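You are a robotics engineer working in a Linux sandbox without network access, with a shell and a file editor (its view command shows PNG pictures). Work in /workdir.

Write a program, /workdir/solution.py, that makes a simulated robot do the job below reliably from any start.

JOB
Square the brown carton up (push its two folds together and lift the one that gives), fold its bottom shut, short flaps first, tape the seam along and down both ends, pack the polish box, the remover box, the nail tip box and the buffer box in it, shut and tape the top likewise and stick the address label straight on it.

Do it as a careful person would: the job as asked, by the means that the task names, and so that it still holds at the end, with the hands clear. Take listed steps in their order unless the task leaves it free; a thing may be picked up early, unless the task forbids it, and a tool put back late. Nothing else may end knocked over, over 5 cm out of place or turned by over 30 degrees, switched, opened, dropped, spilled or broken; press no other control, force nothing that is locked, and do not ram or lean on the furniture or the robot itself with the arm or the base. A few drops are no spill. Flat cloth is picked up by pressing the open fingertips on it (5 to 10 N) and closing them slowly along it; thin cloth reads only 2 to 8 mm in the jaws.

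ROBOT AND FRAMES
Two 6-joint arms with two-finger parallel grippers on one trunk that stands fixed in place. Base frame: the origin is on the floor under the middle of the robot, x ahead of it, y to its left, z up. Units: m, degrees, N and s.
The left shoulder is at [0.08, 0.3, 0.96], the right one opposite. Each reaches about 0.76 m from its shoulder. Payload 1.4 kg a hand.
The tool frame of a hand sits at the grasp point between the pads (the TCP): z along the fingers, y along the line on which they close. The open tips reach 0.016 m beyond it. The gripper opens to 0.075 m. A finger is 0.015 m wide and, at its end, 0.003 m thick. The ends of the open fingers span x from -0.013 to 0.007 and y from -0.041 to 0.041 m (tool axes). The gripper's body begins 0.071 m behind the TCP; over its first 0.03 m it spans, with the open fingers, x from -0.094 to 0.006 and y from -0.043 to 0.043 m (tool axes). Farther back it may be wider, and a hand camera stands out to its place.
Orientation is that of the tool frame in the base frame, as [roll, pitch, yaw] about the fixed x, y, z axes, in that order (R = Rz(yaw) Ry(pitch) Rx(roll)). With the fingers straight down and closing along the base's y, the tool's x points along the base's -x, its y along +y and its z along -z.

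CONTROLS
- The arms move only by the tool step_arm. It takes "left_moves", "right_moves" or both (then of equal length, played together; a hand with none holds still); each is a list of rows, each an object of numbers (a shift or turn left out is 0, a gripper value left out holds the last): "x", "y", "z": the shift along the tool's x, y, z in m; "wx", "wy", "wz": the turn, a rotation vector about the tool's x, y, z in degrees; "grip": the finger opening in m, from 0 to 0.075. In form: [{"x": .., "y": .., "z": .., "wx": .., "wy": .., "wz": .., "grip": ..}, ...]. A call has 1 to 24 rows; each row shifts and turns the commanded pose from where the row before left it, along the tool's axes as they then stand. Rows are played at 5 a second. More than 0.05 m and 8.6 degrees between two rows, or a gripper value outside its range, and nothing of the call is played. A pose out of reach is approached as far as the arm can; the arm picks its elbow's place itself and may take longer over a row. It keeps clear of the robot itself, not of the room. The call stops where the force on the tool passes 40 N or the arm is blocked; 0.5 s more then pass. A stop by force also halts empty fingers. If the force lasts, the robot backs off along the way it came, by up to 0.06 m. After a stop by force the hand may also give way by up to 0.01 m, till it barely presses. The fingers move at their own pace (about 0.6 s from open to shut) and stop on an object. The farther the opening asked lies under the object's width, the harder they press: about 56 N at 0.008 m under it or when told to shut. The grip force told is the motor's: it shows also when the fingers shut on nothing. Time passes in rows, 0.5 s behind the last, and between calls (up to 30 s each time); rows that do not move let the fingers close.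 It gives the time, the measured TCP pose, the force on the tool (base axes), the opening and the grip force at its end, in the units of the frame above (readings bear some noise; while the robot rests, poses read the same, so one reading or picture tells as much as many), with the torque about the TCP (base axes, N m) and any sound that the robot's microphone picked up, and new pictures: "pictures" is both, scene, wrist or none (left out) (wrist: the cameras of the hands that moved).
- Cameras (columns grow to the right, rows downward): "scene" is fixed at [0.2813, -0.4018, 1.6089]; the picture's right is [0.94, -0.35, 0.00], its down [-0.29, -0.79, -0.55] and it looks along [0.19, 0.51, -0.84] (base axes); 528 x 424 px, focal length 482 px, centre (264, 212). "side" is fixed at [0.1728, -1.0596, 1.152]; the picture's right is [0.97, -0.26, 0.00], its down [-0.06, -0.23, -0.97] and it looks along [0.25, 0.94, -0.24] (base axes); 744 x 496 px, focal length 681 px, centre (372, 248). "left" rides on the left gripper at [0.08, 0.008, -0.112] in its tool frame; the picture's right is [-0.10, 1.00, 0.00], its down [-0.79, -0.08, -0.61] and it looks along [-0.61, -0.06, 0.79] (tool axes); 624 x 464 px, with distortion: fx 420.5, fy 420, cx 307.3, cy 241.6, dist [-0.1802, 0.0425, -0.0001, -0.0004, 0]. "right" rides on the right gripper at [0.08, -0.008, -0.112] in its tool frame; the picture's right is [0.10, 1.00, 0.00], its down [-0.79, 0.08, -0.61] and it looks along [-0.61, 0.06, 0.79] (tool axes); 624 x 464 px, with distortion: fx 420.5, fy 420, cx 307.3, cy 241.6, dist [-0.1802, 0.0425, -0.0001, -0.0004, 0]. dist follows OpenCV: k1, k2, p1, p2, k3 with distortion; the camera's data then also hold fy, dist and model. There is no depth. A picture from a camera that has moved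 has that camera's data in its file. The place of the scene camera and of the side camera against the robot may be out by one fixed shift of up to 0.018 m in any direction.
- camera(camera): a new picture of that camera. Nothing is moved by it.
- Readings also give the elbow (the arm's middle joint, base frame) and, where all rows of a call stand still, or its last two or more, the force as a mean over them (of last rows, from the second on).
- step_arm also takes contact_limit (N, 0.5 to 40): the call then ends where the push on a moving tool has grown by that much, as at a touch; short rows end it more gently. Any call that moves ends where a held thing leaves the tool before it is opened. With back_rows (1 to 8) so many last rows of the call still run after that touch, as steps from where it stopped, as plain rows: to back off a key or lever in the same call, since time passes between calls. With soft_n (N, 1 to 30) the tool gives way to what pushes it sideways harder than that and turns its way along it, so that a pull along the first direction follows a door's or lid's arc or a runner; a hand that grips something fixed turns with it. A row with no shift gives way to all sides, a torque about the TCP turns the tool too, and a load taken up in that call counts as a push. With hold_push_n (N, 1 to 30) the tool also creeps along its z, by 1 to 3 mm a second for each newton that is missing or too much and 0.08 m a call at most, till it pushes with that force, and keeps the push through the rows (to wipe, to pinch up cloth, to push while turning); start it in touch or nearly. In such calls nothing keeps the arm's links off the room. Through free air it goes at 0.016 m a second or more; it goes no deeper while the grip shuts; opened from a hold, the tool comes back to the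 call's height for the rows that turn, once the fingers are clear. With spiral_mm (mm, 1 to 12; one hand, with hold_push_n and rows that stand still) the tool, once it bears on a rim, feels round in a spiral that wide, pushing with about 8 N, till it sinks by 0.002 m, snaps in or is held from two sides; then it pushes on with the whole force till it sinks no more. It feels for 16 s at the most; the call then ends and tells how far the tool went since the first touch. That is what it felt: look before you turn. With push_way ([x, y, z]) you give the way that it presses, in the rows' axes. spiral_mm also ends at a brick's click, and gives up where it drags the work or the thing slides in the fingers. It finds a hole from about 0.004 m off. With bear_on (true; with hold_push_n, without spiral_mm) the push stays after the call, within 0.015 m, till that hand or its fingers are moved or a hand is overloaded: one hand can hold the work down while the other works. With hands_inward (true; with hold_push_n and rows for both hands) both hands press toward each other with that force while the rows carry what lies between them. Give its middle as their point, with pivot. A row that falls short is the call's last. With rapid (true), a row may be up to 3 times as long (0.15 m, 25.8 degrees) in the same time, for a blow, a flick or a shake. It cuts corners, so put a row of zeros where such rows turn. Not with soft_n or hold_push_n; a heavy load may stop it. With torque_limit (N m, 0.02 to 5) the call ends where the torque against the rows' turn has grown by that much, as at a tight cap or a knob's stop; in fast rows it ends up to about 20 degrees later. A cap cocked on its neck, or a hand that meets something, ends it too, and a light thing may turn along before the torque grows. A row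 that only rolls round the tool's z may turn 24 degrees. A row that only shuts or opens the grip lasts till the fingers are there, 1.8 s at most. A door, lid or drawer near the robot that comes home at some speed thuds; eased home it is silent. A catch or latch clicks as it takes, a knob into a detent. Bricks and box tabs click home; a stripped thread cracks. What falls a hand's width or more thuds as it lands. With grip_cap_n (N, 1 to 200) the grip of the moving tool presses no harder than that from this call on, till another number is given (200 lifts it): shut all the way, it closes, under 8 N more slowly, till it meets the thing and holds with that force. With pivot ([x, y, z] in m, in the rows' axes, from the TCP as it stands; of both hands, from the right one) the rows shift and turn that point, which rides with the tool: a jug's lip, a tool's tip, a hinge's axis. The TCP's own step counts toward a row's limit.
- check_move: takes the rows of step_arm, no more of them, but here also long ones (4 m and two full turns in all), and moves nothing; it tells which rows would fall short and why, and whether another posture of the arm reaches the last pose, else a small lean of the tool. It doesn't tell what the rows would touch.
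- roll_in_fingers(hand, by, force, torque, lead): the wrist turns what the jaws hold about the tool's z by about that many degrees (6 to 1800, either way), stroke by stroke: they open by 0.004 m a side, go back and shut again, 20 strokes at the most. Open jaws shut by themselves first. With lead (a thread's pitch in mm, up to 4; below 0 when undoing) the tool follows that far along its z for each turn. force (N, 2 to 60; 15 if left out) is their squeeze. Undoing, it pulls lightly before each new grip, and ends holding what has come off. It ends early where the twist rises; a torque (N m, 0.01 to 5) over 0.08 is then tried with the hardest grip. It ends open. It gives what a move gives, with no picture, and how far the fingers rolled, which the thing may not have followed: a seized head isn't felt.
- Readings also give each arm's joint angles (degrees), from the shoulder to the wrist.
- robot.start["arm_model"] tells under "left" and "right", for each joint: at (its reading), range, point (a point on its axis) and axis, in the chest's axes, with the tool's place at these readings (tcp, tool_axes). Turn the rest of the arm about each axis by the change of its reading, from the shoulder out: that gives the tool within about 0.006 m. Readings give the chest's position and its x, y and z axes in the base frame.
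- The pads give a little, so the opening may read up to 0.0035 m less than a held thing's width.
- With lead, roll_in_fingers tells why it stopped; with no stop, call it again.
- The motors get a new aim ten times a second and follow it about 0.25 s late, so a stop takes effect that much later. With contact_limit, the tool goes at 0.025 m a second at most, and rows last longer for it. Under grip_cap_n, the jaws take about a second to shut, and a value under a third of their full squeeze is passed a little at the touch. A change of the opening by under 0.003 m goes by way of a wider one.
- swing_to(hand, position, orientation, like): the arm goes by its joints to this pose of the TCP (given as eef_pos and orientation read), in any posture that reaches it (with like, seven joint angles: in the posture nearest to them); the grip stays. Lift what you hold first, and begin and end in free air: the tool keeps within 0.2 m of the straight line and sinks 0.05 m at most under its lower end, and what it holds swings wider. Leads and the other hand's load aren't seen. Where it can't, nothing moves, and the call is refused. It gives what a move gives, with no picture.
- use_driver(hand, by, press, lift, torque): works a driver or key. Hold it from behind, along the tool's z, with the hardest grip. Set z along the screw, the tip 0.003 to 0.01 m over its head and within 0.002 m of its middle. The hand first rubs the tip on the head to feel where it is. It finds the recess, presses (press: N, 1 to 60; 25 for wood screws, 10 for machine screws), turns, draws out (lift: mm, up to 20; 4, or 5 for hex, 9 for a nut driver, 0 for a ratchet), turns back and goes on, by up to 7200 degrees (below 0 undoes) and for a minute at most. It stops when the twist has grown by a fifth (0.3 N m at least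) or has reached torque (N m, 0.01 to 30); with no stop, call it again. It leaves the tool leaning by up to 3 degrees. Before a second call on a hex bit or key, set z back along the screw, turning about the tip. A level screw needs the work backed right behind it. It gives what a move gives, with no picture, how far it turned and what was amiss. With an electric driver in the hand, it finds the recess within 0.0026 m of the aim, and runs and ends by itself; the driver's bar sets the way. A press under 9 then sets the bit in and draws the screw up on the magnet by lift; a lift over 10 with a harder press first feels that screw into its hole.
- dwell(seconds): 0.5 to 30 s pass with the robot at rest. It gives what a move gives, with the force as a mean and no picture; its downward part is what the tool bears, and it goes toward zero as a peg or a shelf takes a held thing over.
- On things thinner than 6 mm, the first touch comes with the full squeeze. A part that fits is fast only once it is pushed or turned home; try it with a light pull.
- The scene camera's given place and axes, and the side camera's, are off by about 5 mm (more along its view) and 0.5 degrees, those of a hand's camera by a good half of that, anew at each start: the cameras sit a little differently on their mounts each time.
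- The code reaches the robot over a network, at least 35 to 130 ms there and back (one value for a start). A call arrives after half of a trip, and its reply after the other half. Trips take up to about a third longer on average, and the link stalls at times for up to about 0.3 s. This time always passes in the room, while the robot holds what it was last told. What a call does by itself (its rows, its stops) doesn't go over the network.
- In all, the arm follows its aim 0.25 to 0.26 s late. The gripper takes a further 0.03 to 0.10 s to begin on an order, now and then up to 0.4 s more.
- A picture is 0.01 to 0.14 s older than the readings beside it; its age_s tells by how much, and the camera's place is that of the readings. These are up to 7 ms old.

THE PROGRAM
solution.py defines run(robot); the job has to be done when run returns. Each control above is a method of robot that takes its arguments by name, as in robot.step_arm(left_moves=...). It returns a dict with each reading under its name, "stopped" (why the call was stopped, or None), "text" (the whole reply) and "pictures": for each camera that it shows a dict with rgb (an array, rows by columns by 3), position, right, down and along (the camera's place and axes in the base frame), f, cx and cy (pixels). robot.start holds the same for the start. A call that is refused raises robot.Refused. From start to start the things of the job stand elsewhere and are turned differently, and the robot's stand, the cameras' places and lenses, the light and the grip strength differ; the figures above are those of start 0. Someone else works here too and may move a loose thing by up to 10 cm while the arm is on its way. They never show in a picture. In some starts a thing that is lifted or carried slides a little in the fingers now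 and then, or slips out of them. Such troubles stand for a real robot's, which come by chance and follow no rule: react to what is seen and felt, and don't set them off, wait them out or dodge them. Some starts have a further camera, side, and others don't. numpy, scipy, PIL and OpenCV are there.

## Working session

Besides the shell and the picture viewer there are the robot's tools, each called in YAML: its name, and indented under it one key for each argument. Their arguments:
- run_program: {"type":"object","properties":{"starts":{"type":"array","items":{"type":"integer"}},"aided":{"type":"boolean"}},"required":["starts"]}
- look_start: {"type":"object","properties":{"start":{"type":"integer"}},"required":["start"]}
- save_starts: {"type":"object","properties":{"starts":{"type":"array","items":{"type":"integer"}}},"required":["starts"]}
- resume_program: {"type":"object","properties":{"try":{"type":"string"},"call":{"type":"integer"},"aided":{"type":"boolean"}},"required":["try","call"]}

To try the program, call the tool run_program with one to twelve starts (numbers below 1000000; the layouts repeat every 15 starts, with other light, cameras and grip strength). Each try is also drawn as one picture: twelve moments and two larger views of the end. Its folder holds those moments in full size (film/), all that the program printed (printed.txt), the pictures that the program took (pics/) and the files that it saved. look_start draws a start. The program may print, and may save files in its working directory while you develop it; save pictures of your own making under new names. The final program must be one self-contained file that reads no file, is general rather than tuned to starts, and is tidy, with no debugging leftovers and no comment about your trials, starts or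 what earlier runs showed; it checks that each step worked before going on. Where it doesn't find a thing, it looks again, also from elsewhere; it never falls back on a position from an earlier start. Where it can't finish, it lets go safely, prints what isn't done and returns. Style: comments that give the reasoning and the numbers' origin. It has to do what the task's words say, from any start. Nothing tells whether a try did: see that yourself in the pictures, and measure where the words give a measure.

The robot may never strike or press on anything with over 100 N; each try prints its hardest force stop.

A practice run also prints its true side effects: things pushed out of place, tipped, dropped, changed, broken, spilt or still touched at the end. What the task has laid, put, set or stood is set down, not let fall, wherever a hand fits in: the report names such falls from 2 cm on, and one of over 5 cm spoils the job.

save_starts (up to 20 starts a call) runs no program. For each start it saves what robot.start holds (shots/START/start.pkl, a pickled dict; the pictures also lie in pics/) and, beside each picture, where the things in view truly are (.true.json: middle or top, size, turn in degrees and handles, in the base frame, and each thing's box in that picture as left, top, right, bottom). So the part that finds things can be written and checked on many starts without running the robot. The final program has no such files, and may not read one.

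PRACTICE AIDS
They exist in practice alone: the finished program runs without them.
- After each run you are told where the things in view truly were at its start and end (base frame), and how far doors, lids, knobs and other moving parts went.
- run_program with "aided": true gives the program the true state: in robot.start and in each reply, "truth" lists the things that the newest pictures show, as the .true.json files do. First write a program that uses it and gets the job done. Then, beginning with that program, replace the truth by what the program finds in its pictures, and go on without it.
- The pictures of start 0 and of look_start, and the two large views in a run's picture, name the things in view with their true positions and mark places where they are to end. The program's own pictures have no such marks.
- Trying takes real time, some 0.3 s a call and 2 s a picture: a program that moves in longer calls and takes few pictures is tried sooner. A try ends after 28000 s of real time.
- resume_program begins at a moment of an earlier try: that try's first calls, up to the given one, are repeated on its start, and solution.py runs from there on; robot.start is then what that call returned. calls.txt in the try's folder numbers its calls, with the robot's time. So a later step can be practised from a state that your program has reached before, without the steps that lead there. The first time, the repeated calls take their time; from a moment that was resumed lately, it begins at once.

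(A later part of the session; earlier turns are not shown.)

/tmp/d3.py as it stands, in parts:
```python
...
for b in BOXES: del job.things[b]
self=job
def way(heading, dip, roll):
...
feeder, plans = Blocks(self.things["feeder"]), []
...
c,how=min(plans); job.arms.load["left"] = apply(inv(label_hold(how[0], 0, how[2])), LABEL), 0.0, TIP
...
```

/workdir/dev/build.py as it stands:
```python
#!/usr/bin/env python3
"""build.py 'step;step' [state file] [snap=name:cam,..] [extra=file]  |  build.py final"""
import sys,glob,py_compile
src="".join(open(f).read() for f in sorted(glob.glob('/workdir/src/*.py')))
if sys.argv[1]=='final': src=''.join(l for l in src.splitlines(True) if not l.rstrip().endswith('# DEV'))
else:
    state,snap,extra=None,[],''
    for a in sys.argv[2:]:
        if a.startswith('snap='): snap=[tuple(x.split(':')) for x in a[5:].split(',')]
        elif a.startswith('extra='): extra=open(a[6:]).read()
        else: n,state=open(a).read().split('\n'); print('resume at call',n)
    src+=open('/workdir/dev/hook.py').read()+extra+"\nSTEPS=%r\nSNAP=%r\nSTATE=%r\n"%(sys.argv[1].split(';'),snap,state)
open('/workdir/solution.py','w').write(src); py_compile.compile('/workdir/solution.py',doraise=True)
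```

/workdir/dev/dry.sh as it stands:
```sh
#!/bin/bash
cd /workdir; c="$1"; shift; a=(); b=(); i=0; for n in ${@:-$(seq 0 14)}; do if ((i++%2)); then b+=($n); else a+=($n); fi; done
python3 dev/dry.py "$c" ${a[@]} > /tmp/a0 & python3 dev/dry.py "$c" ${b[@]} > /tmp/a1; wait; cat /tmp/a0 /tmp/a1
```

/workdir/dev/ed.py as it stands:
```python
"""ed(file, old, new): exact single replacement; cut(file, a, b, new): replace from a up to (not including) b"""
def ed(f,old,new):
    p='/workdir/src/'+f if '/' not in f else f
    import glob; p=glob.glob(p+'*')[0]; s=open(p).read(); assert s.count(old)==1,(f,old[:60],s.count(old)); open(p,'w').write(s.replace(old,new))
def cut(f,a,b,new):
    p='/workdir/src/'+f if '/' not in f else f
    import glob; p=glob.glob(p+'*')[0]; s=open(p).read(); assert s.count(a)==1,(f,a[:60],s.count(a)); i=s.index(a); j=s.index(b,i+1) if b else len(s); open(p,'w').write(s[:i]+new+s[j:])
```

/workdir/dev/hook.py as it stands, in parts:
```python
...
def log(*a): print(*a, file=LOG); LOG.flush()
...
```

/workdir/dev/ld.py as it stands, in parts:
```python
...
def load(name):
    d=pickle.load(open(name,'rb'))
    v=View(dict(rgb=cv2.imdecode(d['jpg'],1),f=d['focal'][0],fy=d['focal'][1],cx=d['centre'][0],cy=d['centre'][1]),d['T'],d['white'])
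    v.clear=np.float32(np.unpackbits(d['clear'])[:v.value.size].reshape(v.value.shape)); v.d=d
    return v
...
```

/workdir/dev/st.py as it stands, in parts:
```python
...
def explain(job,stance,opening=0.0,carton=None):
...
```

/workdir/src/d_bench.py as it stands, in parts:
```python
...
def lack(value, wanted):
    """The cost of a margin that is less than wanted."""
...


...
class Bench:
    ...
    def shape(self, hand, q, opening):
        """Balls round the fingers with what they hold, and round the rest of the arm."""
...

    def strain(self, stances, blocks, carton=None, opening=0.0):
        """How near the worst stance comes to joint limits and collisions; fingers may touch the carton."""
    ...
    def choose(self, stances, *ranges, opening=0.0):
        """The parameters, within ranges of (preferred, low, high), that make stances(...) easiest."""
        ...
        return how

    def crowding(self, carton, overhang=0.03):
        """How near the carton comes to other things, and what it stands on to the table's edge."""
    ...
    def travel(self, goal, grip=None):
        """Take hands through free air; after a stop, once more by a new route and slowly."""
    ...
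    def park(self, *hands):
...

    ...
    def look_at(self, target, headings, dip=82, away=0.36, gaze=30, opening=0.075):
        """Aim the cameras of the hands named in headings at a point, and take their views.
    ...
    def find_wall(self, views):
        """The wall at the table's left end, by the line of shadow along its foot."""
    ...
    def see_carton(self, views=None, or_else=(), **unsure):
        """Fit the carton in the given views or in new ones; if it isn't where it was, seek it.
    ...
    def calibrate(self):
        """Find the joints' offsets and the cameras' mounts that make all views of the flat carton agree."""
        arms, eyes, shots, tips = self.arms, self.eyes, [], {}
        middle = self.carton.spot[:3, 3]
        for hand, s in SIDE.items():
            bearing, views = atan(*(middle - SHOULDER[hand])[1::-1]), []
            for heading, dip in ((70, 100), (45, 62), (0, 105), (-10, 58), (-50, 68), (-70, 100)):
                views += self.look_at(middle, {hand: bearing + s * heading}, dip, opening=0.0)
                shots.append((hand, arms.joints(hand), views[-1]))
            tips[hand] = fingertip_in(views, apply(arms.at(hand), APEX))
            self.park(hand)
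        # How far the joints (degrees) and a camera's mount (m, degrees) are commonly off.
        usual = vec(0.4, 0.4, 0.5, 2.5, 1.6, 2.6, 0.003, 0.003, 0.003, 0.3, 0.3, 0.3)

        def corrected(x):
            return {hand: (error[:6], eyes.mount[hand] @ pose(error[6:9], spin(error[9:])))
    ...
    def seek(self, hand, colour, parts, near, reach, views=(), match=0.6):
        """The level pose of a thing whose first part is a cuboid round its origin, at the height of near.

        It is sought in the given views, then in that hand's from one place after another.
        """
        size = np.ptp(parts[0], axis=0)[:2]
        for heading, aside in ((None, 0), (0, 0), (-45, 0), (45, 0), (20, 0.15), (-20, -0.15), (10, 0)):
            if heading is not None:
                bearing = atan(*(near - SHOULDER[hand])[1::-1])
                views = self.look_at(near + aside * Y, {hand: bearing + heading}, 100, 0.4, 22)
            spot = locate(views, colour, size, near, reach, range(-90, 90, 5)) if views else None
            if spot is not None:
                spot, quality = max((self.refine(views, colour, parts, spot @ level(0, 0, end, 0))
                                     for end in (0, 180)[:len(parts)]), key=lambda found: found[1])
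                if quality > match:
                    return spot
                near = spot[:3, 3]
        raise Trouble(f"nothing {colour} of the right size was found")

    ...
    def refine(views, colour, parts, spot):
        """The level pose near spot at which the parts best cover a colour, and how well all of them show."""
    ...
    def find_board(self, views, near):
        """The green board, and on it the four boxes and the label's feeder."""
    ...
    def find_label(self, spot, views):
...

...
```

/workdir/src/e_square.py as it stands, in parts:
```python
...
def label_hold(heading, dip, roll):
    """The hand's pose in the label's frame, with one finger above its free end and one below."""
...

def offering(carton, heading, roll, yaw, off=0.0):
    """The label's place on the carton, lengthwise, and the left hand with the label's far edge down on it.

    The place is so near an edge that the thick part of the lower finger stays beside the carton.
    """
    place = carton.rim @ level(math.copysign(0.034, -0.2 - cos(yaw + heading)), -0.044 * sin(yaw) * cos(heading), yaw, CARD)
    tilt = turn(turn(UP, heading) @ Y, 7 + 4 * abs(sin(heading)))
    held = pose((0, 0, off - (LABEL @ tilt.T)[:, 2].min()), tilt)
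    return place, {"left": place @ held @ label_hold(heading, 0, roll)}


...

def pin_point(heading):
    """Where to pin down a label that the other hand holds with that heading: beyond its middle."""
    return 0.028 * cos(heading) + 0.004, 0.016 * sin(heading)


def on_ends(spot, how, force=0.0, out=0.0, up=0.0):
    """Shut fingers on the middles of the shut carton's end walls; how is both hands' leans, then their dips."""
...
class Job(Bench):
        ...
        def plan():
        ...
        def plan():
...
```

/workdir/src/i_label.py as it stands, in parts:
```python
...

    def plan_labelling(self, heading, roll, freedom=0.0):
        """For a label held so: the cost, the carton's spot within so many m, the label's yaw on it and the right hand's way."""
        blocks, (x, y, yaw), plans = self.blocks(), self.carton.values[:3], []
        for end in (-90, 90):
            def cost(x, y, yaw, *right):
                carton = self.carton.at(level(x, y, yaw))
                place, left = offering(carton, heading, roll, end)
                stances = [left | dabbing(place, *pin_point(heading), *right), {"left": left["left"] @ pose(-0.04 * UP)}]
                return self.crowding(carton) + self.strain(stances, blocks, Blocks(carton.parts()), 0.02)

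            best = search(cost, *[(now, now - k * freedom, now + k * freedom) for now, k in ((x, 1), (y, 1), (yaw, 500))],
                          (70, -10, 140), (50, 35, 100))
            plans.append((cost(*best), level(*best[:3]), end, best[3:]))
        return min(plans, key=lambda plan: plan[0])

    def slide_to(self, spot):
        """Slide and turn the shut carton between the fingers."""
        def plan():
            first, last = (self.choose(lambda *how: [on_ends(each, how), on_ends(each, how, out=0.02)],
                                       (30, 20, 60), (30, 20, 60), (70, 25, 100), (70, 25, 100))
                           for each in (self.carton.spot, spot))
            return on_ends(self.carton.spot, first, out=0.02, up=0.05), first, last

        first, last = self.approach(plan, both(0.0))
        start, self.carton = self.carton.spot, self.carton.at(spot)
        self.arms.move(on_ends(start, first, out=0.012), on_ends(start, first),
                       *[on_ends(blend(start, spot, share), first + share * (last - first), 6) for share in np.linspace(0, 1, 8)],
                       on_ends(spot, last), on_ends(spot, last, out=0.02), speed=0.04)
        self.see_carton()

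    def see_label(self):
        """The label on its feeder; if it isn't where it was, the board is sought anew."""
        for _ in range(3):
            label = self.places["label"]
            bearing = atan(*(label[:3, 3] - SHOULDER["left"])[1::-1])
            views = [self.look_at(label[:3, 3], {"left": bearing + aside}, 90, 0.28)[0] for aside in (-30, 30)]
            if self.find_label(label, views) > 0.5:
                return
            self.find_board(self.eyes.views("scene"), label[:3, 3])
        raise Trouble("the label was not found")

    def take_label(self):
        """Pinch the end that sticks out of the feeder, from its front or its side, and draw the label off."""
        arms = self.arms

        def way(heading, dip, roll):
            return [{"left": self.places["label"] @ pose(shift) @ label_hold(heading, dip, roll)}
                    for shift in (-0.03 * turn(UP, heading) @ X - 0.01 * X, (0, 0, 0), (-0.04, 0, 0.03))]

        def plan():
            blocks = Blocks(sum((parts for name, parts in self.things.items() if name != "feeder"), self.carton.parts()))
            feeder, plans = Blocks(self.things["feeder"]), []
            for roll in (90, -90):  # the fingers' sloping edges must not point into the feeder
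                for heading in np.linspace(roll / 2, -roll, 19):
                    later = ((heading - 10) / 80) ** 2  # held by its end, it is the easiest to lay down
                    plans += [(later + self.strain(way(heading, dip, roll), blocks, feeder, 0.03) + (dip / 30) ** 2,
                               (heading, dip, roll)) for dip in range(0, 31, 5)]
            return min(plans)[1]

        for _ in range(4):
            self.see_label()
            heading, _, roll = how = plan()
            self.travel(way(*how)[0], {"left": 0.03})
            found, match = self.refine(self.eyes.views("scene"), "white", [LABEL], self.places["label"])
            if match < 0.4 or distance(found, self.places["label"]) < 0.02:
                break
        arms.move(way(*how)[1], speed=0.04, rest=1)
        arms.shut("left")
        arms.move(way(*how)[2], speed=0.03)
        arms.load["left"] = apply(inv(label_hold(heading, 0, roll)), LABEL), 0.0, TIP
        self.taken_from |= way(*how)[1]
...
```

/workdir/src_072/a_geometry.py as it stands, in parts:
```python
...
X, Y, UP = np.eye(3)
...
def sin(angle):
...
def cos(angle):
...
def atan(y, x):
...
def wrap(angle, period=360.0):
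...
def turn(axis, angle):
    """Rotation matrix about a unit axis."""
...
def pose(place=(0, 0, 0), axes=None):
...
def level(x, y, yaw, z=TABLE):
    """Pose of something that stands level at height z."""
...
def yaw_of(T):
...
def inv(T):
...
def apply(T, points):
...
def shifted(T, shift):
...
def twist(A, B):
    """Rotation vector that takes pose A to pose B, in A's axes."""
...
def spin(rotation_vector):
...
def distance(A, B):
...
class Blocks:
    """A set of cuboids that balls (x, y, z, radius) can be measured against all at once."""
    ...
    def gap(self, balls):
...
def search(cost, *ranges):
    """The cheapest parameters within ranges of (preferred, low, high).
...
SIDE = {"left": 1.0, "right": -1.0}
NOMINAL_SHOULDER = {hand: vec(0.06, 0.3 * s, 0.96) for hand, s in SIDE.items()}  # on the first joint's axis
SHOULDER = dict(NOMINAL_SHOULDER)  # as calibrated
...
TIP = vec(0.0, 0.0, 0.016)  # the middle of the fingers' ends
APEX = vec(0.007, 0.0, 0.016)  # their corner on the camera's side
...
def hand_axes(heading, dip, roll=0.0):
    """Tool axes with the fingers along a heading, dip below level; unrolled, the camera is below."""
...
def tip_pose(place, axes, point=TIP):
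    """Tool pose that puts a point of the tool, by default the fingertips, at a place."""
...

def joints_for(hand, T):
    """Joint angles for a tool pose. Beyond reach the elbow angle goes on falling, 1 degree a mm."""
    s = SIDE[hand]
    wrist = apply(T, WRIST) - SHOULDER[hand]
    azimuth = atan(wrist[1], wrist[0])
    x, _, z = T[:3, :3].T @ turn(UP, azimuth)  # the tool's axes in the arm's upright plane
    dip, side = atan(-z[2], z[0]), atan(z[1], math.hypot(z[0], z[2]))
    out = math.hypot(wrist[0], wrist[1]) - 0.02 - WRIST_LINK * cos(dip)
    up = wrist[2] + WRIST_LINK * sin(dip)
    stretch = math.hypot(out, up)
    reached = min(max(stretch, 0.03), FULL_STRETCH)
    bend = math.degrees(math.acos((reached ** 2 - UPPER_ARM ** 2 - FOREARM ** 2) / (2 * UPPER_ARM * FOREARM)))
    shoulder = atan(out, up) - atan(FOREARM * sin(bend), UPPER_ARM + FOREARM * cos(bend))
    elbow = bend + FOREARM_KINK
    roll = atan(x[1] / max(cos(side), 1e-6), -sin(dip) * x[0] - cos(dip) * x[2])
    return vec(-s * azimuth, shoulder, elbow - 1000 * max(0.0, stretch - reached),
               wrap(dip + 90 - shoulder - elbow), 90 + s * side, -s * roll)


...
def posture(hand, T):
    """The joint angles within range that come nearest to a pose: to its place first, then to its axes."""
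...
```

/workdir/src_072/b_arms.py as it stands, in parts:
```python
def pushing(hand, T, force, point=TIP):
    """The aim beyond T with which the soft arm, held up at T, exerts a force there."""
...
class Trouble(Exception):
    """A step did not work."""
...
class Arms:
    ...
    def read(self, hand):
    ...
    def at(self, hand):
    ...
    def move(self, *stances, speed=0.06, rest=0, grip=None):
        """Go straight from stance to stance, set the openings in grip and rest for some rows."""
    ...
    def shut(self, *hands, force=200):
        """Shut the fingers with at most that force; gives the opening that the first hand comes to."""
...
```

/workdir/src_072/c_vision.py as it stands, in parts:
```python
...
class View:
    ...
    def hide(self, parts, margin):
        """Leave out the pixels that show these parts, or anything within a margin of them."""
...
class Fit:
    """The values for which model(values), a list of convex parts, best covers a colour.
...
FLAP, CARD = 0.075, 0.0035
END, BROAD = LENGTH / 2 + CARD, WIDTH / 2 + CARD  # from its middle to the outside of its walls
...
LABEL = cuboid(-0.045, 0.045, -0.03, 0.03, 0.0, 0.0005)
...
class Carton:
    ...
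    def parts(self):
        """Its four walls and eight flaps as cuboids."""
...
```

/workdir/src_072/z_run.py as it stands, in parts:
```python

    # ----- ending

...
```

```bash
cd /workdir; cat > /tmp/e.py <<'E'
exec(open('/workdir/dev/ed.py').read())
ed('a_','''NOMINAL_SHOULDER = {''','''OTHER = {"left": "right", "right": "left"}
NOMINAL_SHOULDER = {''')
cut('e_','''def offering(''','''def pin_point(''','''def drawing_off(label, hand, heading, roll, dip):
    """A hand before the label on its feeder, at it, and with it drawn off."""
    return [{hand: label @ pose(shift) @ label_hold(heading, dip, roll)}
            for shift in (-0.03 * turn(UP, heading) @ X - 0.01 * X, (0, 0, 0), (-0.04, 0, 0.03))]


def offering(carton, hand, heading, roll, yaw, off=0.0):
    """The label's place on the carton, lengthwise, and the hand with the label's far edge down on it.

    The place is so near an edge that the thick part of the lower finger stays beside the carton.
    """
    place = carton.rim @ level(math.copysign(0.034, -0.2 - cos(yaw + heading)), -0.044 * sin(yaw) * cos(heading), yaw, CARD)
    tilt = turn(turn(UP, heading) @ Y, 7 + 4 * abs(sin(heading)))
    held = pose((0, 0, off - (LABEL @ tilt.T)[:, 2].min()), tilt)
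    return place, {hand: place @ held @ label_hold(heading, 0, roll)}


def dabbing(hand, place, x, y, heading, dip, force=0.0, off=0.0):
    """A hand's fingers on a point of the label that lies at a place; the heading counts toward the other arm."""
    T = tip_pose(apply(place, (x, y, off)), hand_axes(-SIDE[hand] * heading, dip), APEX)
    return {hand: pushing(hand, T, -force * UP, APEX)}


''')
cut('i_','''    def plan_labelling(''','''    def slide_to(''','''    def plan_taking(self):
        """The hand, heading, roll and dip with which the label is best taken."""
        blocks, feeder = self.blocks("feeder"), Blocks(self.things["feeder"])

        def cost(how):
            _, heading, _, dip = how  # held level and by its end, it is the easiest to lay down
            return self.strain(drawing_off(self.places["label"], *how), blocks, feeder, 0.03) + (dip / 30) ** 2 + (heading / 80) ** 2

        # The fingers' sloping edges must not point into the feeder.
        return min(((hand, heading, roll, dip) for hand in SIDE for roll in (90, -90)
                    for heading in np.linspace(roll / 2, -roll, 19) for dip in range(0, 31, 5)), key=cost)

    def plan_labelling(self, hand, heading, roll, dip, freedom=0.0):
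        """For a label taken so: the cost, the carton's spot within so many m, the label's yaw on it, and how to pin it."""
        blocks, (x, y, yaw), plans = self.blocks(), self.carton.values[:3], []
        taking = np.vstack([balls for stance in drawing_off(self.places["label"], hand, heading, roll, dip)
                            for balls in self.shape(hand, posture(hand, stance[hand]), 0.03)])
        for end in (-90, 90):
            def cost(x, y, yaw, *pin):
                carton = self.carton.at(level(x, y, yaw))
                (place, stance), solid = offering(carton, hand, heading, roll, end), Blocks(carton.parts())
                stances = [stance | dabbing(OTHER[hand], place, *pin_point(heading), *pin), {hand: stance[hand] @ pose(-0.04 * UP)}]
                return self.crowding(carton) + self.strain(stances, blocks, solid, 0.02) + lack(solid.gap(taking), 0.025)

            best = search(cost, *[(now, now - k * freedom, now + k * freedom) for now, k in ((x, 1), (y, 1.5), (yaw, 500))],
                          (70, -10, 140), (50, 35, 100))
            plans.append((cost(*best), level(*best[:3]), end, best[3:]))
        return min(plans, key=lambda plan: plan[0])

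''')
E
python3 /tmp/e.py; python3 - <<'E'
s=open('/tmp/d3.py').read(); s=s[:s.index('self=job')]+'''how=job.plan_taking(); hand=how[0]
p0=job.plan_labelling(*how); p1=job.plan_labelling(*how,.1); OUT.clear()
K=job.carton.at(p1[1]); pl,lf=offering(K,*how[:3],p1[2]); ex=explain(job,lf|dabbing(OTHER[hand],pl,*pin_point(how[1]),*p1[3]),.02,K)
w=drawing_off(L,*how)
OUT.append(('',0,' label %s yaw %.0f grasp %s %s %.1f (%s) q%s\\n  carton %s stay %.1f | move %.1f %s %.0f end %d pin %s %s q%s'%(L[:2,3],yaw_of(L),hand,np.array(how[1:]),job.strain(w,job.blocks('feeder'),Blocks(job.things['feeder']), 0.03),explain(job,w[1],.03,K),joints_for(hand,w[1][hand]).round(),job.carton.values[:3].round(2),p0[0],p1[0],p1[1][:2,3].round(2),yaw_of(p1[1]),p1[2],p1[3].round(),ex,joints_for(hand,lf[hand]).round())))
if p1[0]<p0[0]-.5: job.slide_to(p1[1])
'''
open('/tmp/d3.py','w').write(s)
E
time dev/dry.sh "$(cat /tmp/d3.py)" | sed -E 's/ +/ /g; s/([0-9])\.([] ])/\1\2/g' | paste -sd' ' | sed 's/ layout/\nlayout/g; s/edge [0-9.]* //g'
```

```text
layout 0  label [0.59 0.341] yaw -5 grasp left [-15 -90 10] 0.1 () q[-23 55 123 -74 47 81]  carton [ 0.42 -0 -10.48] stay 218.4 | move 0.0 [ 0.42 -0.05] 15 end -90 pin [74 51] q[ 12 50 108 -34 14 56]
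layout 2  label [0.56 0.193] yaw -88 grasp left [ 60 -90 15] 0.0 () q[ -8 49 129 -70 55 79]  carton [ 0.44 -0.03 -8.77] stay 11.0 | move 0.0 [ 0.47 -0.04] -27 end -90 pin [62 43] q[ 17 44 133 -74 50 81]
layout 4  label [0.629 0.298] yaw 13 grasp left [22.5 90 5 ] 0.0 () q[ 20 64 103 -68 146 -83]  carton [ 0.41 -0.03 -12.72] stay 1.5 | move 0.0 [ 0.44 -0.09] -14 end -90 pin [72 50] l q3=-77 q[ 25 44 138 -77 34 -103]
layout 6  label [0.501 0.28 ] yaw 76 grasp right [ 0 -90 0] 0.0 () q[ 48 79 74 -63 62 -90]  carton [ 0.37 -0.08 -16.07] stay 96.9 | move 0.2 [ 0.37 -0.19] -15 end 90 pin [72 45] r q5=110 q[-34 46 133 71 20 110]
layout 8  label [0.35 0.326] yaw 162 grasp right [-45 -90 5] 0.0 () q[ 50 82 57 -36 23 -102]  carton [ 0.39 0.01 -10.61] stay 95.3 | move 2.4 [ 0.45 -0.12] 13 end 90 pin [69 49] r q3=-88; r q5=-108 q[ -5 39 160 -88 29 -108]
layout 10  label [0.588 0.323] yaw -1 grasp left [-22.5 -90 10 ] 0.0 () q[-22 55 123 -74 46 80]  carton [ 0.41 -0.02 -10.75] stay 278.3 | move 0.0 [ 0.41 -0.06] 20 end -90 pin [69 50] q[ 14 49 109 -31 14 53]
layout 12  label [0.52 0.162] yaw -4 grasp right [ 0 90 0] 0.0 () q[ 60 76 82 -68 154 90]  carton [ 0.36 -0.1 -16.31] stay 9.6 | move 0.1 [ 0.4 -0.07] -8 end 90 pin [61 44] r q4=8 q[ -5 37 133 -17 8 27]
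layout 14  label [0.563 0.401] yaw 74 grasp left [-15 90 5] 0.0 () q[ 14 63 102 -59 162 -74]  carton [ 0.43 -0 -9.51] stay 52.0 | move 0.0 [ 0.44 -0.08] 24 end -90 pin [66 51] l q3=-77 q[ 22 45 137 -77 33 -103]
layout 1  label [0.481 0.129] yaw -92 grasp left [ 30 -90 5] 0.2 (l q3=-77) q[ -7 58 123 -77 22 77]  carton [ 0.43 -0.12 -14.94] stay 3.4 | move 0.0 [ 0.44 -0.21] -2 end -90 pin [58 50] q[ 41 50 121 -71 70 87]
layout 3  label [0.377 0.245] yaw 175 grasp right [-90 90 0] 1.1 (r arm9-carton -4) q[ 42 78 76 -64 47 90]  carton [ 0.37 -0.05 -14.42] stay 92.2 | move 23.8 [0.28 0.1 ] -64 end -90 pin [68 50] r q4=12; r arm15-leaflet 12; apart 26 q[31 54 90 12 12 25]  slide_to [30.5 24.3 69 100] 65.7 r arm5-stand -20; r arm5-stand -22; r fing-stand -18; r fing-stand -28; r q5=129; r q5=132  TROUBLE the hands can't get at the work
layout 5  label [0.56 0.162] yaw -1 grasp right [ 0 90 0] 0.0 () q[ 56 78 77 -65 147 90]  carton [ 0.39 -0.09 -15.88] stay 1.8 | move 0.0 [ 0.42 -0.09] -22 end 90 pin [47 40] r q3=-77 q[ -7 42 150 -77 17 66]
layout 7  label [0.567 0.302] yaw 99 grasp right [-37.5 -90 10 ] 0.0 (r q2=49) q[ 49 84 49 -33 77 -92]  carton [ 0.43 -0.07 -11.71] stay 139.2 | move 0.1 [ 0.53 -0.1 ] 5 end 90 pin [77 44] r q3=-79 q[ 1 41 144 -79 35 -104]
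layout 9  label [0.483 0.295] yaw 118 grasp right [-22.5 -90 0 ] 0.0 () q[ 43 87 55 -52 37 -90]  carton [ 0.4 -0.08 -14.34] stay 200.3 | move 0.8 [ 0.38 -0.23] 1 end 90 pin [72 44] r q5=113 q[-41 45 127 74 21 113]
layout 11  label [0.434 0.257] yaw 179 grasp right [-90 90 5] 14.8 (r q2=45; r arm16-carton -15) q[ 39 88 45 -35 40 84]  carton [ 0.39 -0.02 -11.48] stay 115.6 | move 21.6 [0.38 0.13] 17 end 90 pin [69 49] r arm16-stand -6; apart 26 q[ 65 43 140 -76 137 102]  slide_to [29.4 25.5 32.3 74.9] 7.4 l fing-feeder -2; l fing-feeder 4; l q2=179; l q2=181; l q3=-80; l q3=-83; r arm5-carton 12
layout 13  label [0.518 0.152] yaw 2 grasp right [ 0 -90 0] 0.0 () q[ 63 84 61 -55 151 -90]  carton [ 0.36 -0.1 -17.42] stay 19.9 | move 0.1 [ 0.34 -0.15] -7 end 90 pin [64 48] r q5=108 q[-27 46 135 70 21 108]
real	1m12.141s
user	2m15.911s
sys	0m0.156s
```

```bash
cd /workdir; cat > /tmp/e.py <<'E'
exec(open('/workdir/dev/ed.py').read())
ed('e_','''"""The label's place on the carton, lengthwise, and the hand''','''"""The label's place on the carton, at a yaw to it, and the hand''')
ed('e_','''    place = carton.rim @ level(math.copysign(0.034, -0.2 - cos(yaw + heading)), -0.044 * sin(yaw) * cos(heading), yaw, CARD)
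''','''    x, y, _ = (BROAD - 0.014, END - 0.019, 0) - np.abs(turn(UP, yaw) @ LABEL[0])
    place = carton.rim @ level(math.copysign(x, -0.2 - cos(yaw + heading)), -y * sin(yaw + heading), yaw, CARD)
''')
ed('i_','''+ (dip / 30) ** 2 + (heading / 80) ** 2
''','''+ (dip / 30) ** 2 + (heading / 80) ** 2 + 0.7 * (how[0] == "right")
''')
cut('i_','''    def plan_labelling(''','''    def slide_to(''','''    def plan_labelling(self, hand, heading, roll, dip):
        """For a label that is taken so: the carton's best spot, and the label's yaw on it."""
        blocks, (x, y, yaw), plans = self.blocks(), self.carton.values[:3], []
        taking = np.vstack([balls for stance in drawing_off(self.places["label"], hand, heading, roll, dip)
                            for balls in self.shape(hand, posture(hand, stance[hand]), 0.03)])
        for turned in (-90, 0, 90, 180):
            def cost(x, y, yaw, *ways):
                carton = self.carton.at(level(x, y, yaw))
                (place, stance), solid = offering(carton, hand, heading, roll, turned), Blocks(carton.parts())
                stances = [stance | dabbing(OTHER[hand], place, *pin_point(heading), *ways[:2]),
                           {hand: stance[hand] @ pose(-0.04 * UP)}, on_ends(carton.spot, (30, 30, *ways[2:]))]
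                return self.crowding(carton) + self.strain(stances, blocks, solid, 0.02) + lack(solid.gap(taking), 0.025)

            easiest = wrap(-60 * SIDE[hand] - turned - heading)  # the hand then points across the bench
            if abs(easiest - yaw) < 80:
                best = search(cost, (x, x - 0.08, x + 0.12), (y, y - 0.2, y + 0.08),
                              (np.clip(yaw, easiest - 25, easiest + 25), easiest - 45, easiest + 45),
                              (70, -10, 140), (50, 35, 100), (70, 25, 100), (70, 25, 100))
                plans.append((cost(*best) + 3 * abs(cos(turned)), *best[:3], turned))  # the leaflet shows it lengthwise
        print(np.round(plans, 2).tolist())  # DEV
        _, *spot, turned = min(plans)
        return level(*spot), turned

''')
E
python3 /tmp/e.py; python3 - <<'E'
s=open('/tmp/d3.py').read(); s=s[:s.index('how=job.plan')]+'''how=job.plan_taking(); hand=how[0]
spot,tu=job.plan_labelling(*how); OUT.clear(); old=job.carton
job.slide_to(spot); K=job.carton; pl,lf=offering(K,*how[:3],tu); pin=job.choose(lambda *p:[lf|dabbing(OTHER[hand],pl,*pin_point(how[1]),*p)],(70, -10, 140), (50, 35, 100),opening=.02); ex=explain(job,lf|dabbing(OTHER[hand],pl,*pin_point(how[1]),*pin),.02,K)
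w=drawing_off(L,*how)
OUT.append(('',0,' grasp %s %s (%s) \\n  carton %s -> %s turned %d pin %s %s q%s@'%(hand,np.array(how[1:]),explain(job,w[1],.03,K),old.values[:3].round(2),K.values[:3].round(2),tu,pin.round(),ex,joints_for(hand,lf[hand]).round())))
'''
open('/tmp/d3.py','w').write(s)
E
time dev/dry.sh "$(cat /tmp/d3.py)" | sed -E 's/ +/ /g; s/([0-9])\.([] ])/\1\2/g' | paste -sd' ' | sed 's/@ */\n/g; s/edge [0-9.]* //g'
```

```text
[[0.0, 0.42, -0.01, 22.16, -90.0], [3.0, 0.51, -0.11, 0.0, 0.0]] layout 0  [70 50] 0.0   grasp left [-15 -90 10] ()   carton [ 0.42 -0 -10.48] -> [ 0.42 -0.01 22.16] turned -90 pin [70 50] q[ 6 47 119 -43 15 59]
[[0.0, 0.47, -0.06, -26.83, -90.0], [3.0, 0.47, -0.12, 27.44, 180.0]] layout 2  [70 50] 0.0   grasp left [ 60 -90 15] ()   carton [ 0.44 -0.03 -8.77] -> [ 0.47 -0.06 -26.83] turned -90 pin [70 50] q[ 20 45 131 -73 54 82]
[[0.0, 0.46, -0.07, -11.55, -90.0], [3.01, 0.53, -0.1, -37.5, 0.0]] layout 4  [70 50] 0.0   grasp left [22.5 90 5 ] ()   carton [ 0.41 -0.03 -12.72] -> [ 0.46 -0.07 -11.55] turned -90 pin [70 50] l q3=-77 q[ 22 44 138 -77 34 -103]
[[0.0, 0.37, -0.17, 19.95, -90.0], [3.0, 0.46, -0.21, -31.66, 0.0]] layout 6  [70 50] 0.0   grasp left [-22.5 90 10 ] (l q4=169)   carton [ 0.37 -0.08 -16.07] -> [ 0.37 -0.17 19.95] turned -90 pin [70 50] q[ 36 46 131 -71 34 -103]
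[[1.59, 0.31, -0.14, 37.86, 90.0], [4.18, 0.31, -0.12, -44.58, 180.0]] layout 8  [70 50] 1.6 r q5=116  grasp right [-45 -90 5] ()   carton [ 0.39 0.01 -10.61] -> [ 0.31 -0.14 37.86] turned 90 pin [70 50] r q5=116 q[-26 41 133 68 21 116]
[[0.0, 0.41, -0.02, 27.23, -90.0], [3.0, 0.51, -0.13, 3.89, 0.0]] layout 10  [70 50] 0.0   grasp left [-22.5 -90 10 ] ()   carton [ 0.41 -0.02 -10.75] -> [ 0.41 -0.02 27.23] turned -90 pin [70 50] q[ 8 45 120 -42 16 58]
[[0.0, 0.4, -0.15, -26.2, -90.0], [7.23, 0.47, -0.26, -53.95, 0.0]] layout 12  [70 50] 0.0   grasp left [30 90 5] ()   carton [ 0.36 -0.1 -16.31] -> [ 0.4 -0.15 -26.2 ] turned -90 pin [70 50] q[ 34 44 136 -76 39 -101]
[[0.0, 0.43, -0.08, 23.99, -90.0], [3.0, 0.53, -0.05, -4.7, 0.0]] layout 14  [70 50] 0.0   grasp left [-15 90 5] ()   carton [ 0.43 -0 -9.51] -> [ 0.43 -0.08 23.99] turned -90 pin [70 50] l q3=-77 q[ 23 45 137 -77 33 -103]
[[0.0, 0.44, -0.21, -1.79, -90.0], [3.01, 0.5, -0.2, -54.64, 0.0]] layout 1  [70 50] 0.0   grasp left [ 30 -90 5] (l q3=-77)   carton [ 0.43 -0.12 -14.94] -> [ 0.44 -0.21 -1.79] turned -90 pin [70 50] q[ 41 50 121 -71 70 87]
[[2.21, 0.37, -0.21, 52.02, 90.0], [3.58, 0.38, -0.22, -27.66, 180.0]] layout 3  [75.8 36.4] 0.0   grasp right [-90 90 0] ()   carton [ 0.37 -0.05 -14.42] -> [ 0.37 -0.21 52.02] turned 90 pin [76 36] r q4=13 q[-31 30 146 -30 13 34]
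[[0.0, 0.41, -0.14, -19.69, -90.0], [3.02, 0.51, -0.14, -58.09, 0.0]] layout 5  [70 50] 0.0   grasp left [22.5 90 5 ] ()   carton [ 0.39 -0.09 -15.88] -> [ 0.41 -0.14 -19.69] turned -90 pin [70 50] q[ 32 45 136 -76 36 -102]
[[3.0, 0.48, -0.19, -5.81, 0.0]] layout 7  [70 50] 0.0   grasp left [-45 90 10] ()   carton [ 0.43 -0.07 -11.71] -> [ 0.48 -0.19 -5.81] turned 0 pin [70 50] q[ 55 49 122 -71 94 -89]
[[3.0, 0.42, -0.15, -22.32, 0.0], [0.02, 0.52, -0.14, -46.95, 90.0]] layout 9  [97.4 49.5] 0.0   grasp left [-60 90 10] (l q4=170)   carton [ 0.4 -0.08 -14.34] -> [ 0.52 -0.14 -46.95] turned 90 pin [97 49] q[ 65 59 93 -47 137 -79]
[[0.04, 0.42, -0.18, 55.72, 90.0], [3.05, 0.43, -0.19, -23.25, 180.0]] layout 11  [72.5 36.1] 0.0   grasp right [-90 90 5] (r q2=45)   carton [ 0.39 -0.02 -11.48] -> [ 0.42 -0.18 55.72] turned 90 pin [72 36] q[-20 37 137 -45 18 52]
[[0.0, 0.38, -0.16, -23.66, -90.0], [4.34, 0.48, -0.17, -65.59, 0.0]] layout 13  [70 50] 0.0   grasp left [22.5 90 5 ] ()   carton [ 0.36 -0.1 -17.42] -> [ 0.38 -0.16 -23.66] turned -90 pin [70 50] q[ 35 45 135 -75 35 -103]

real	1m6.962s
user	2m5.718s
sys	0m0.200s
```

```bash
cd /workdir; grep -n "bearing" src/*.py | cut -c1-150; cat > /tmp/e.py <<'E'
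exec(open('/workdir/dev/ed.py').read())
ed('a_','''def joints_for(''','''def bearing(hand, point):
    """The heading from a hand's shoulder to a point."""
    return atan(*(point - SHOULDER[hand])[1::-1])


def joints_for(''')
ed('d_','''            bearing, views = atan(*(middle - SHOULDER[hand])[1::-1]), []
''','''            views = []
''')
ed('d_','{hand: bearing + s * heading}','{hand: bearing(hand, middle) + s * heading}')
ed('d_','''                bearing = atan(*(near - SHOULDER[hand])[1::-1])
''','')
ed('d_','{hand: bearing + heading}','{hand: bearing(hand, near) + heading}')
ed('i_','''            _, heading, _, dip = how  # held level and by its end, it is the easiest to lay down
            return self.strain(drawing_off(self.places["label"], *how), blocks, feeder, 0.03) + (dip / 30) ** 2 + (heading / 80) ** 2 + 0.7 * (how[0] == "right")
''','''            hand, heading, _, dip = how  # best held level, by its end, and by the hand on its side of the bench
            return (self.strain(drawing_off(self.places["label"], *how), blocks, feeder, 0.03)
                    + (dip / 30) ** 2 + (heading / 80) ** 2 + 0.7 * (hand == "right"))
''')
ed('i_','abs(easiest - yaw) < 80','abs(easiest - yaw) < 95')
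ed('i_','''                plans.append((cost(*best) + 3 * abs(cos(turned)), *best[:3], turned))  # the leaflet shows it lengthwise
        print(np.round(plans, 2).tolist())  # DEV
''','''                crosswise = 4 * abs(cos(turned))  # the leaflet shows it lengthwise
                plans += [(cost(*best) + crosswise + 0.3, *best[:3], turned), (cost(x, y, yaw, *best[3:]) + crosswise, x, y, yaw, turned)]
''')
cut('i_','''    def see_label(''','''    # ----- ending''','''    def see_label(self):
        """The label on its feeder; if it isn't where it was, the board is sought anew."""
        for _ in range(3):
            label = self.places["label"]
            views = [self.look_at(label[:3, 3], {"left": bearing("left", label[:3, 3]) + aside}, 90, 0.28)[0]
                     for aside in (-30, 30)]
            if self.find_label(label, views) > 0.5:
                return self.park("left")
            self.find_board(self.eyes.views("scene"), label[:3, 3])
        raise Trouble("the label was not found")

    def take_label(self):
        """Pinch the end that sticks out of the feeder, from its front or its side, and draw the label off.

        The carton is first set to suit that hold. Gives the arguments of offering.
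        """
        arms = self.arms
        for _ in range(4):
            self.park(*SIDE)
            self.see_label()
            hand, heading, roll, _ = how = self.plan_taking()
            spot, turned = self.plan_labelling(*how)
            for _ in range(3):
                if distance(spot, self.carton.spot) > 0.012 or abs(twist(spot, self.carton.spot)[2]) > 5:
                    self.slide_to(spot)
            before, at, drawn = drawing_off(self.places["label"], *how)
            self.park(OTHER[hand])
            self.travel(before, {hand: 0.03})
            found, match = self.refine(self.eyes.views("scene"), "white", [LABEL], self.places["label"])
            if match < 0.4 or distance(found, self.places["label"]) < 0.02:
                break
        arms.move(at, speed=0.04, rest=1)
        arms.shut(hand)
        arms.move(drawn, speed=0.03)
        arms.load[hand] = apply(inv(label_hold(heading, 0, roll)), LABEL), 0.0, TIP
        self.taken_from |= at
        return hand, heading, roll, turned

    def label_off(self, hand, place, above=0.0):
        """The label's pose in the frame of its place, as a hand sees it together with the carton; None if it isn't there.

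        Held above the carton, it droops by an unknown angle.
        """
        views = self.look_at(place[:3, 3], {hand: bearing(hand, place[:3, 3])}, 105, 0.3, 26)
        on_rim, droop = inv(self.carton.rim) @ place, 12 * bool(above)

        def label(x):
            return [apply(level(*x[:3], place[2, 3] + above) @ pose(axes=spin((*x[3:], 0))), LABEL)]

        fit = Fit(views, "white", label, [*place[:2, 3], yaw_of(place), 0, 0], (0.02, 0.02, 15, droop, droop))
        views[0].hide(label(fit.values), 0.004)
        self.see_carton(views, shift=0.01)
        return inv(self.carton.rim @ on_rim) @ level(*fit.values[:3], place[2, 3]) if fit.match > 0.4 else None

    def line_up(self, hand, *how):
        """Hold the label just over its place and correct the hand until the label is seen to lie straight.

        Gives the stance that lays its far edge down, or None if the fingers are empty.
        """
        error = pose()

        def offered(off):
            place, stance = offering(self.carton, hand, *how, off)
            return {hand: place @ inv(error) @ inv(place) @ stance[hand]}

        self.travel(offered(0.04))
        for _ in range(5):
            self.arms.move(offered(0.014), speed=0.04, rest=2)
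            place = offering(self.carton, hand, *how)[0]
            off = self.label_off(OTHER[hand], place, 0.019)
            if off is None:
                return None
            if distance(place, offering(self.carton, hand, *how)[0]) < 0.005:  # else it is the carton that has moved
                error = error @ off
                if abs(yaw_of(off)) < 1 and distance(off, pose()) < 0.005:
                    break
        return offered(0.0)

    def stick_label(self):
        """One hand pins the label down while the other draws out from under it, then presses it on."""
        arms = self.arms
        for _ in range(3):
            hand, heading, *_ = how = self.take_label()
            down = self.line_up(*how)
            if down:
                break
            del arms.load[hand]
        else:
            raise Trouble("the label is not in the fingers")
        other, place, point = OTHER[hand], offering(self.carton, *how)[0], pin_point(heading)
        way = self.choose(lambda *way: [down | dabbing(other, place, *point, *way)], (70, -10, 140), (50, 35, 100), opening=0.02)

        def dab(x, y, force=0.0, off=0.0):
            return dabbing(other, place, x, y, *way, force, off)

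        self.travel(dab(*point, off=0.035), {other: 0.02})  # a little apart, so that the label can't swivel
        arms.move(down, speed=0.02, rest=2)
        arms.move(dab(*point, off=0.002), dab(*point, 2), speed=0.03, rest=1)
        arms.move(grip={hand: 0.006}, rest=3)
        arms.move(dab(*point, 5), rest=1)
        arms.move({hand: down[hand] @ pose(-0.04 * UP)}, speed=0.02)
        del arms.load[hand]
        self.park(hand)
        for x, y in ((0, 0), (-0.032, -0.008), (-0.032, 0.008), (0.032, 0.008), (0.032, -0.008)):
            arms.move({other: shifted(arms.at(other), 0.012 * UP)}, dab(x, y, off=0.012), dab(x, y), dab(x, y, 10),
                      speed=0.04, rest=2)
        arms.move({other: shifted(arms.at(other), 0.04 * UP)})
        off = self.label_off(other, place)
        if off is None or abs(yaw_of(off)) > 5:
            raise Trouble("the label is not seen straight on the carton")

''')
E
python3 /tmp/e.py; cat > /tmp/x.py <<'E'

_sl=Job.stick_label
def stick_label(job):
    job.park(*SIDE); job.find_wall(job.eyes.views("scene")); log("wall", job.things["wall"][0][0]); _sl(job)
Job.stick_label=stick_label
E
dev/build.py 'stick_label;clear_hands' runs/072_start2/state_jobtape_seam.txt extra=/tmp/x.py
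```

```text
src/d_bench.py:251:            bearing, views = atan(*(middle - SHOULDER[hand])[1::-1]), []
src/d_bench.py:253:                views += self.look_at(middle, {hand: bearing + s * heading}, dip, opening=0.0)
src/d_bench.py:329:                bearing = atan(*(near - SHOULDER[hand])[1::-1])
src/d_bench.py:330:                views = self.look_at(near + aside * Y, {hand: bearing + heading}, 100, 0.4, 22)
src/i_label.py:58:            bearing = atan(*(label[:3, 3] - SHOULDER["left"])[1::-1])
src/i_label.py:59:            views = [self.look_at(label[:3, 3], {"left": bearing + aside}, 90, 0.28)[0] for aside in (-30, 30)]
resume at call 470Traceback (most recent call last):
  File "/tmp/e.py", line 27, in <module>
    cut('i_','''    def see_label(''','''    # ----- ending''','''    def see_label(self):
    ~~~^^^^^^^^^^^^^^^^^^^^^^^^^^^^^^^^^^^^^^^^^^^^^^^^^^^^^^^^^^^^^^^^^^^^^^^^^^^^^^^^^^^
            """The label on its feeder; if it isn't where it was, the board is sought anew."""
            ^^^^^^^^^^^^^^^^^^^^^^^^^^^^^^^^^^^^^^^^^^^^^^^^^^^^^^^^^^^^^^^^^^^^^^^^^^^^^^^^^^
    ...<108 lines>...
    
    
    ''')
    ^^^^
  File "<string>", line 7, in cut
ValueError: substring not found
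```

resume_program:
  try: "072_start2"
  call: 470
  aided: true

```text
start 2: the program ran to its end; ended at 1037 s after 13 calls; force stops 0; side effects: order label is still touched; picture: runs/073_start2/film.png
truly, at the start (base frame, m): brown carton middle [0.525, -0.09, 0.742], turned -90.0 degrees; polish box middle [0.627, 0.389, 0.763], turned -178.0 degrees; brown carton inside top [0.482, -0.09, 0.818], turned -90.0 degrees; remover box middle [0.63, 0.306, 0.765], turned -178.0 degrees; nail tip box middle [0.504, 0.384, 0.757], turned -178.0 degrees; buffer box middle [0.507, 0.301, 0.759], turned -178.0 degrees; address label middle [0.56, 0.193, 0.821], turned -178.0 degrees; label feeder middle [0.561, 0.156, 0.783], turned -178.0 degrees; brown carton left bottom flap middle [0.442, -0.06, 0.748], turned to 0.0 degrees (shut 90.0, open 0.0); brown carton front bottom flap middle [0.438, -0.09, 0.742], turned to 0.0 degrees (shut 90.0, open 0.0); green work board middle [0.577, 0.262, 0.743], turned -178.0 degrees; brown carton back bottom flap middle [0.438, -0.24, 0.751], turned to 0.0 degrees (shut 90.0, open 0.0); brown carton left wall middle [0.525, -0.06, 0.748], turned to 2.0 degrees (shut 90.0, open 0.0); brown carton right bottom flap middle [0.442, -0.27, 0.744], turned to -0.0 degrees (shut 90.0, open 0.0); brown carton back wall middle [0.525, -0.24, 0.751], turned to 178.0 degrees (shut 90.0, open 0.0); brown carton left top flap middle [0.607, -0.06, 0.748], turned to 0.0 degrees (shut 90.0, open 0.0)
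truly, at the end (base frame, m): brown carton middle [0.519, -0.037, 0.79], turned -97.0 degrees; polish box middle [0.426, 0.013, 0.764], turned 173.0 degrees; brown carton inside top [0.442, -0.028, 0.748], turned -97.0 degrees; nail tip box middle [0.422, -0.051, 0.795], turned 173.0 degrees; buffer box middle [0.437, 0.011, 0.795], turned 173.0 degrees; address label middle [0.556, 0.231, 0.837], turned -175.0 degrees; green work board middle [0.577, 0.262, 0.743], turned -178.0 degrees; label feeder middle [0.561, 0.156, 0.783], turned -178.0 degrees; brown carton left wall middle [0.454, 0.076, 0.79], turned to 88.3 degrees (shut 90.0, open 0.0); brown carton left top flap middle [0.451, 0.038, 0.834], turned to 89.8 degrees (shut 90.0, open 0.0); brown carton left bottom flap middle [0.451, 0.038, 0.745], turned to 89.7 degrees (shut 90.0, open 0.0); brown carton front top flap middle [0.481, -0.032, 0.838], turned to 90.1 degrees (shut 90.0, open 0.0); brown carton back top flap middle [0.403, -0.027, 0.838], turned to 90.1 degrees (shut 90.0, open 0.0); brown carton front bottom flap middle [0.481, -0.032, 0.742], turned to 90.0 degrees (shut 90.0, open 0.0); brown carton back wall middle [0.366, -0.023, 0.79], turned to 91.7 degrees (shut 90.0, open 0.0); brown carton back bottom flap middle [0.404, -0.027, 0.742], turned to 90.0 degrees (shut 90.0, open 0.0)
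truly, parts that move: brown carton left bottom flap turns from 90 (shut) to 0 (open) degrees: 0 at the start, -5 to 99.8 on the way, 89.7 at the end; brown carton front bottom flap turns from 90 (shut) to 0 (open) degrees: 0 at the start, -1.5 to 90.3 on the way, 90 at the end; brown carton back bottom flap turns from 90 (shut) to 0 (open) degrees: 0 at the start, -1.5 to 90 on the way, 90 at the end; brown carton left wall turns from 90 (shut) to 0 (open) degrees: 2 at the start, 2 to 135.1 on the way, 88.3 at the end; brown carton right bottom flap turns from 90 (shut) to 0 (open) degrees: -0 at the start, -4.3 to 97.7 on the way, 89.7 at the end; brown carton back wall turns from 90 (shut) to 0 (open) degrees: 178 at the start, 45 to 178 on the way, 91.7 at the end; brown carton left top flap turns from 90 (shut) to 0 (open) degrees: 0 at the start, -2.3 to 93.8 on the way, 89.8 at the end; brown carton right wall turns from 90 (shut) to 0 (open) degrees: 2 at the start, 2 to 135.1 on the way, 88.3 at the end
FAILED stick_label AttributeError("'Job' object has no attribute 'plan_offering'")
C[ 0.442 -0.03   0.79 ] y-7 p-90 r-0 w88 bB90 fB90 lB90 bT90 fT90 lT90
```

```bash
cd /workdir; python3 - <<'E'
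s=open('/tmp/e.py').read(); s="exec(open('/workdir/dev/ed.py').read())\n"+s[s.index("cut('i_','''    def see_label("):].replace("'''    # ----- ending'''","None"); exec(s)
E
dev/build.py final && python3 -m pyflakes solution.py 2>&1 | head; dev/build.py 'stick_label;clear_hands' runs/072_start2/state_jobtape_seam.txt extra=/tmp/x.py
```

```text
python3.13: No module named pyflakes
resume at call 470
```

resume_program:
  try: "072_start2"
  call: 470
  aided: true

```text
start 2: the program ran to its end; ended at 1125 s after 52 calls; force stops 0; side effects: none; picture: runs/074_start2/film.png
truly, at the start (base frame, m): brown carton middle [0.525, -0.09, 0.742], turned -90.0 degrees; polish box middle [0.627, 0.389, 0.763], turned -178.0 degrees; brown carton inside top [0.482, -0.09, 0.818], turned -90.0 degrees; remover box middle [0.63, 0.306, 0.765], turned -178.0 degrees; nail tip box middle [0.504, 0.384, 0.757], turned -178.0 degrees; buffer box middle [0.507, 0.301, 0.759], turned -178.0 degrees; address label middle [0.56, 0.193, 0.821], turned -178.0 degrees; label feeder middle [0.561, 0.156, 0.783], turned -178.0 degrees; brown carton left bottom flap middle [0.442, -0.06, 0.748], turned to 0.0 degrees (shut 90.0, open 0.0); brown carton front bottom flap middle [0.438, -0.09, 0.742], turned to 0.0 degrees (shut 90.0, open 0.0); green work board middle [0.577, 0.262, 0.743], turned -178.0 degrees; brown carton back bottom flap middle [0.438, -0.24, 0.751], turned to 0.0 degrees (shut 90.0, open 0.0); brown carton left wall middle [0.525, -0.06, 0.748], turned to 2.0 degrees (shut 90.0, open 0.0); brown carton right bottom flap middle [0.442, -0.27, 0.744], turned to -0.0 degrees (shut 90.0, open 0.0); brown carton back wall middle [0.525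, -0.24, 0.751], turned to 178.0 degrees (shut 90.0, open 0.0); brown carton left top flap middle [0.607, -0.06, 0.748], turned to 0.0 degrees (shut 90.0, open 0.0)
truly, at the end (base frame, m): brown carton middle [0.537, -0.08, 0.79], turned -114.0 degrees; address label middle [0.45, -0.011, 0.84], turned 156.0 degrees; brown carton right top flap middle [0.437, -0.112, 0.834], turned to 89.7 degrees (shut 90.0, open 0.0); brown carton right wall middle [0.422, -0.147, 0.79], turned to 88.3 degrees (shut 90.0, open 0.0); red tape gun middle [0.526, -0.447, 0.775], turned 0.0 degrees; brown carton front top flap middle [0.502, -0.064, 0.838], turned to 89.9 degrees (shut 90.0, open 0.0); brown carton back top flap middle [0.43, -0.036, 0.838], turned to 90.0 degrees (shut 90.0, open 0.0); brown work board middle [0.551, -0.46, 0.743], turned -90.0 degrees
truly, parts that move: brown carton left bottom flap turns from 90 (shut) to 0 (open) degrees: 0 at the start, 0 to 0 on the way, 0 at the end; brown carton front bottom flap turns from 90 (shut) to 0 (open) degrees: 0 at the start, 0 to 0 on the way, 0 at the end; brown carton back bottom flap turns from 90 (shut) to 0 (open) degrees: 0 at the start, 0 to 90 on the way, 90 at the end; brown carton left wall turns from 90 (shut) to 0 (open) degrees: 2 at the start, 2 to 88.3 on the way, 88.3 at the end; brown carton right bottom flap turns from 90 (shut) to 0 (open) degrees: -0 at the start, -0 to 89.7 on the way, 89.7 at the end; brown carton back wall turns from 90 (shut) to 0 (open) degrees: 178 at the start, 91.7 to 178 on the way, 91.7 at the end; brown carton left top flap turns from 90 (shut) to 0 (open) degrees: 0 at the start, 0 to 89.8 on the way, 89.7 at the end; brown carton right top flap turns from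 90 (shut) to 0 (open) degrees: 89.8 at the start, 89.7 to 89.8 on the way, 89.7 at the end
C[ 0.466 -0.05   0.79 ] y-25 p-90 r0 w88 bT90 fT90 rT90
```

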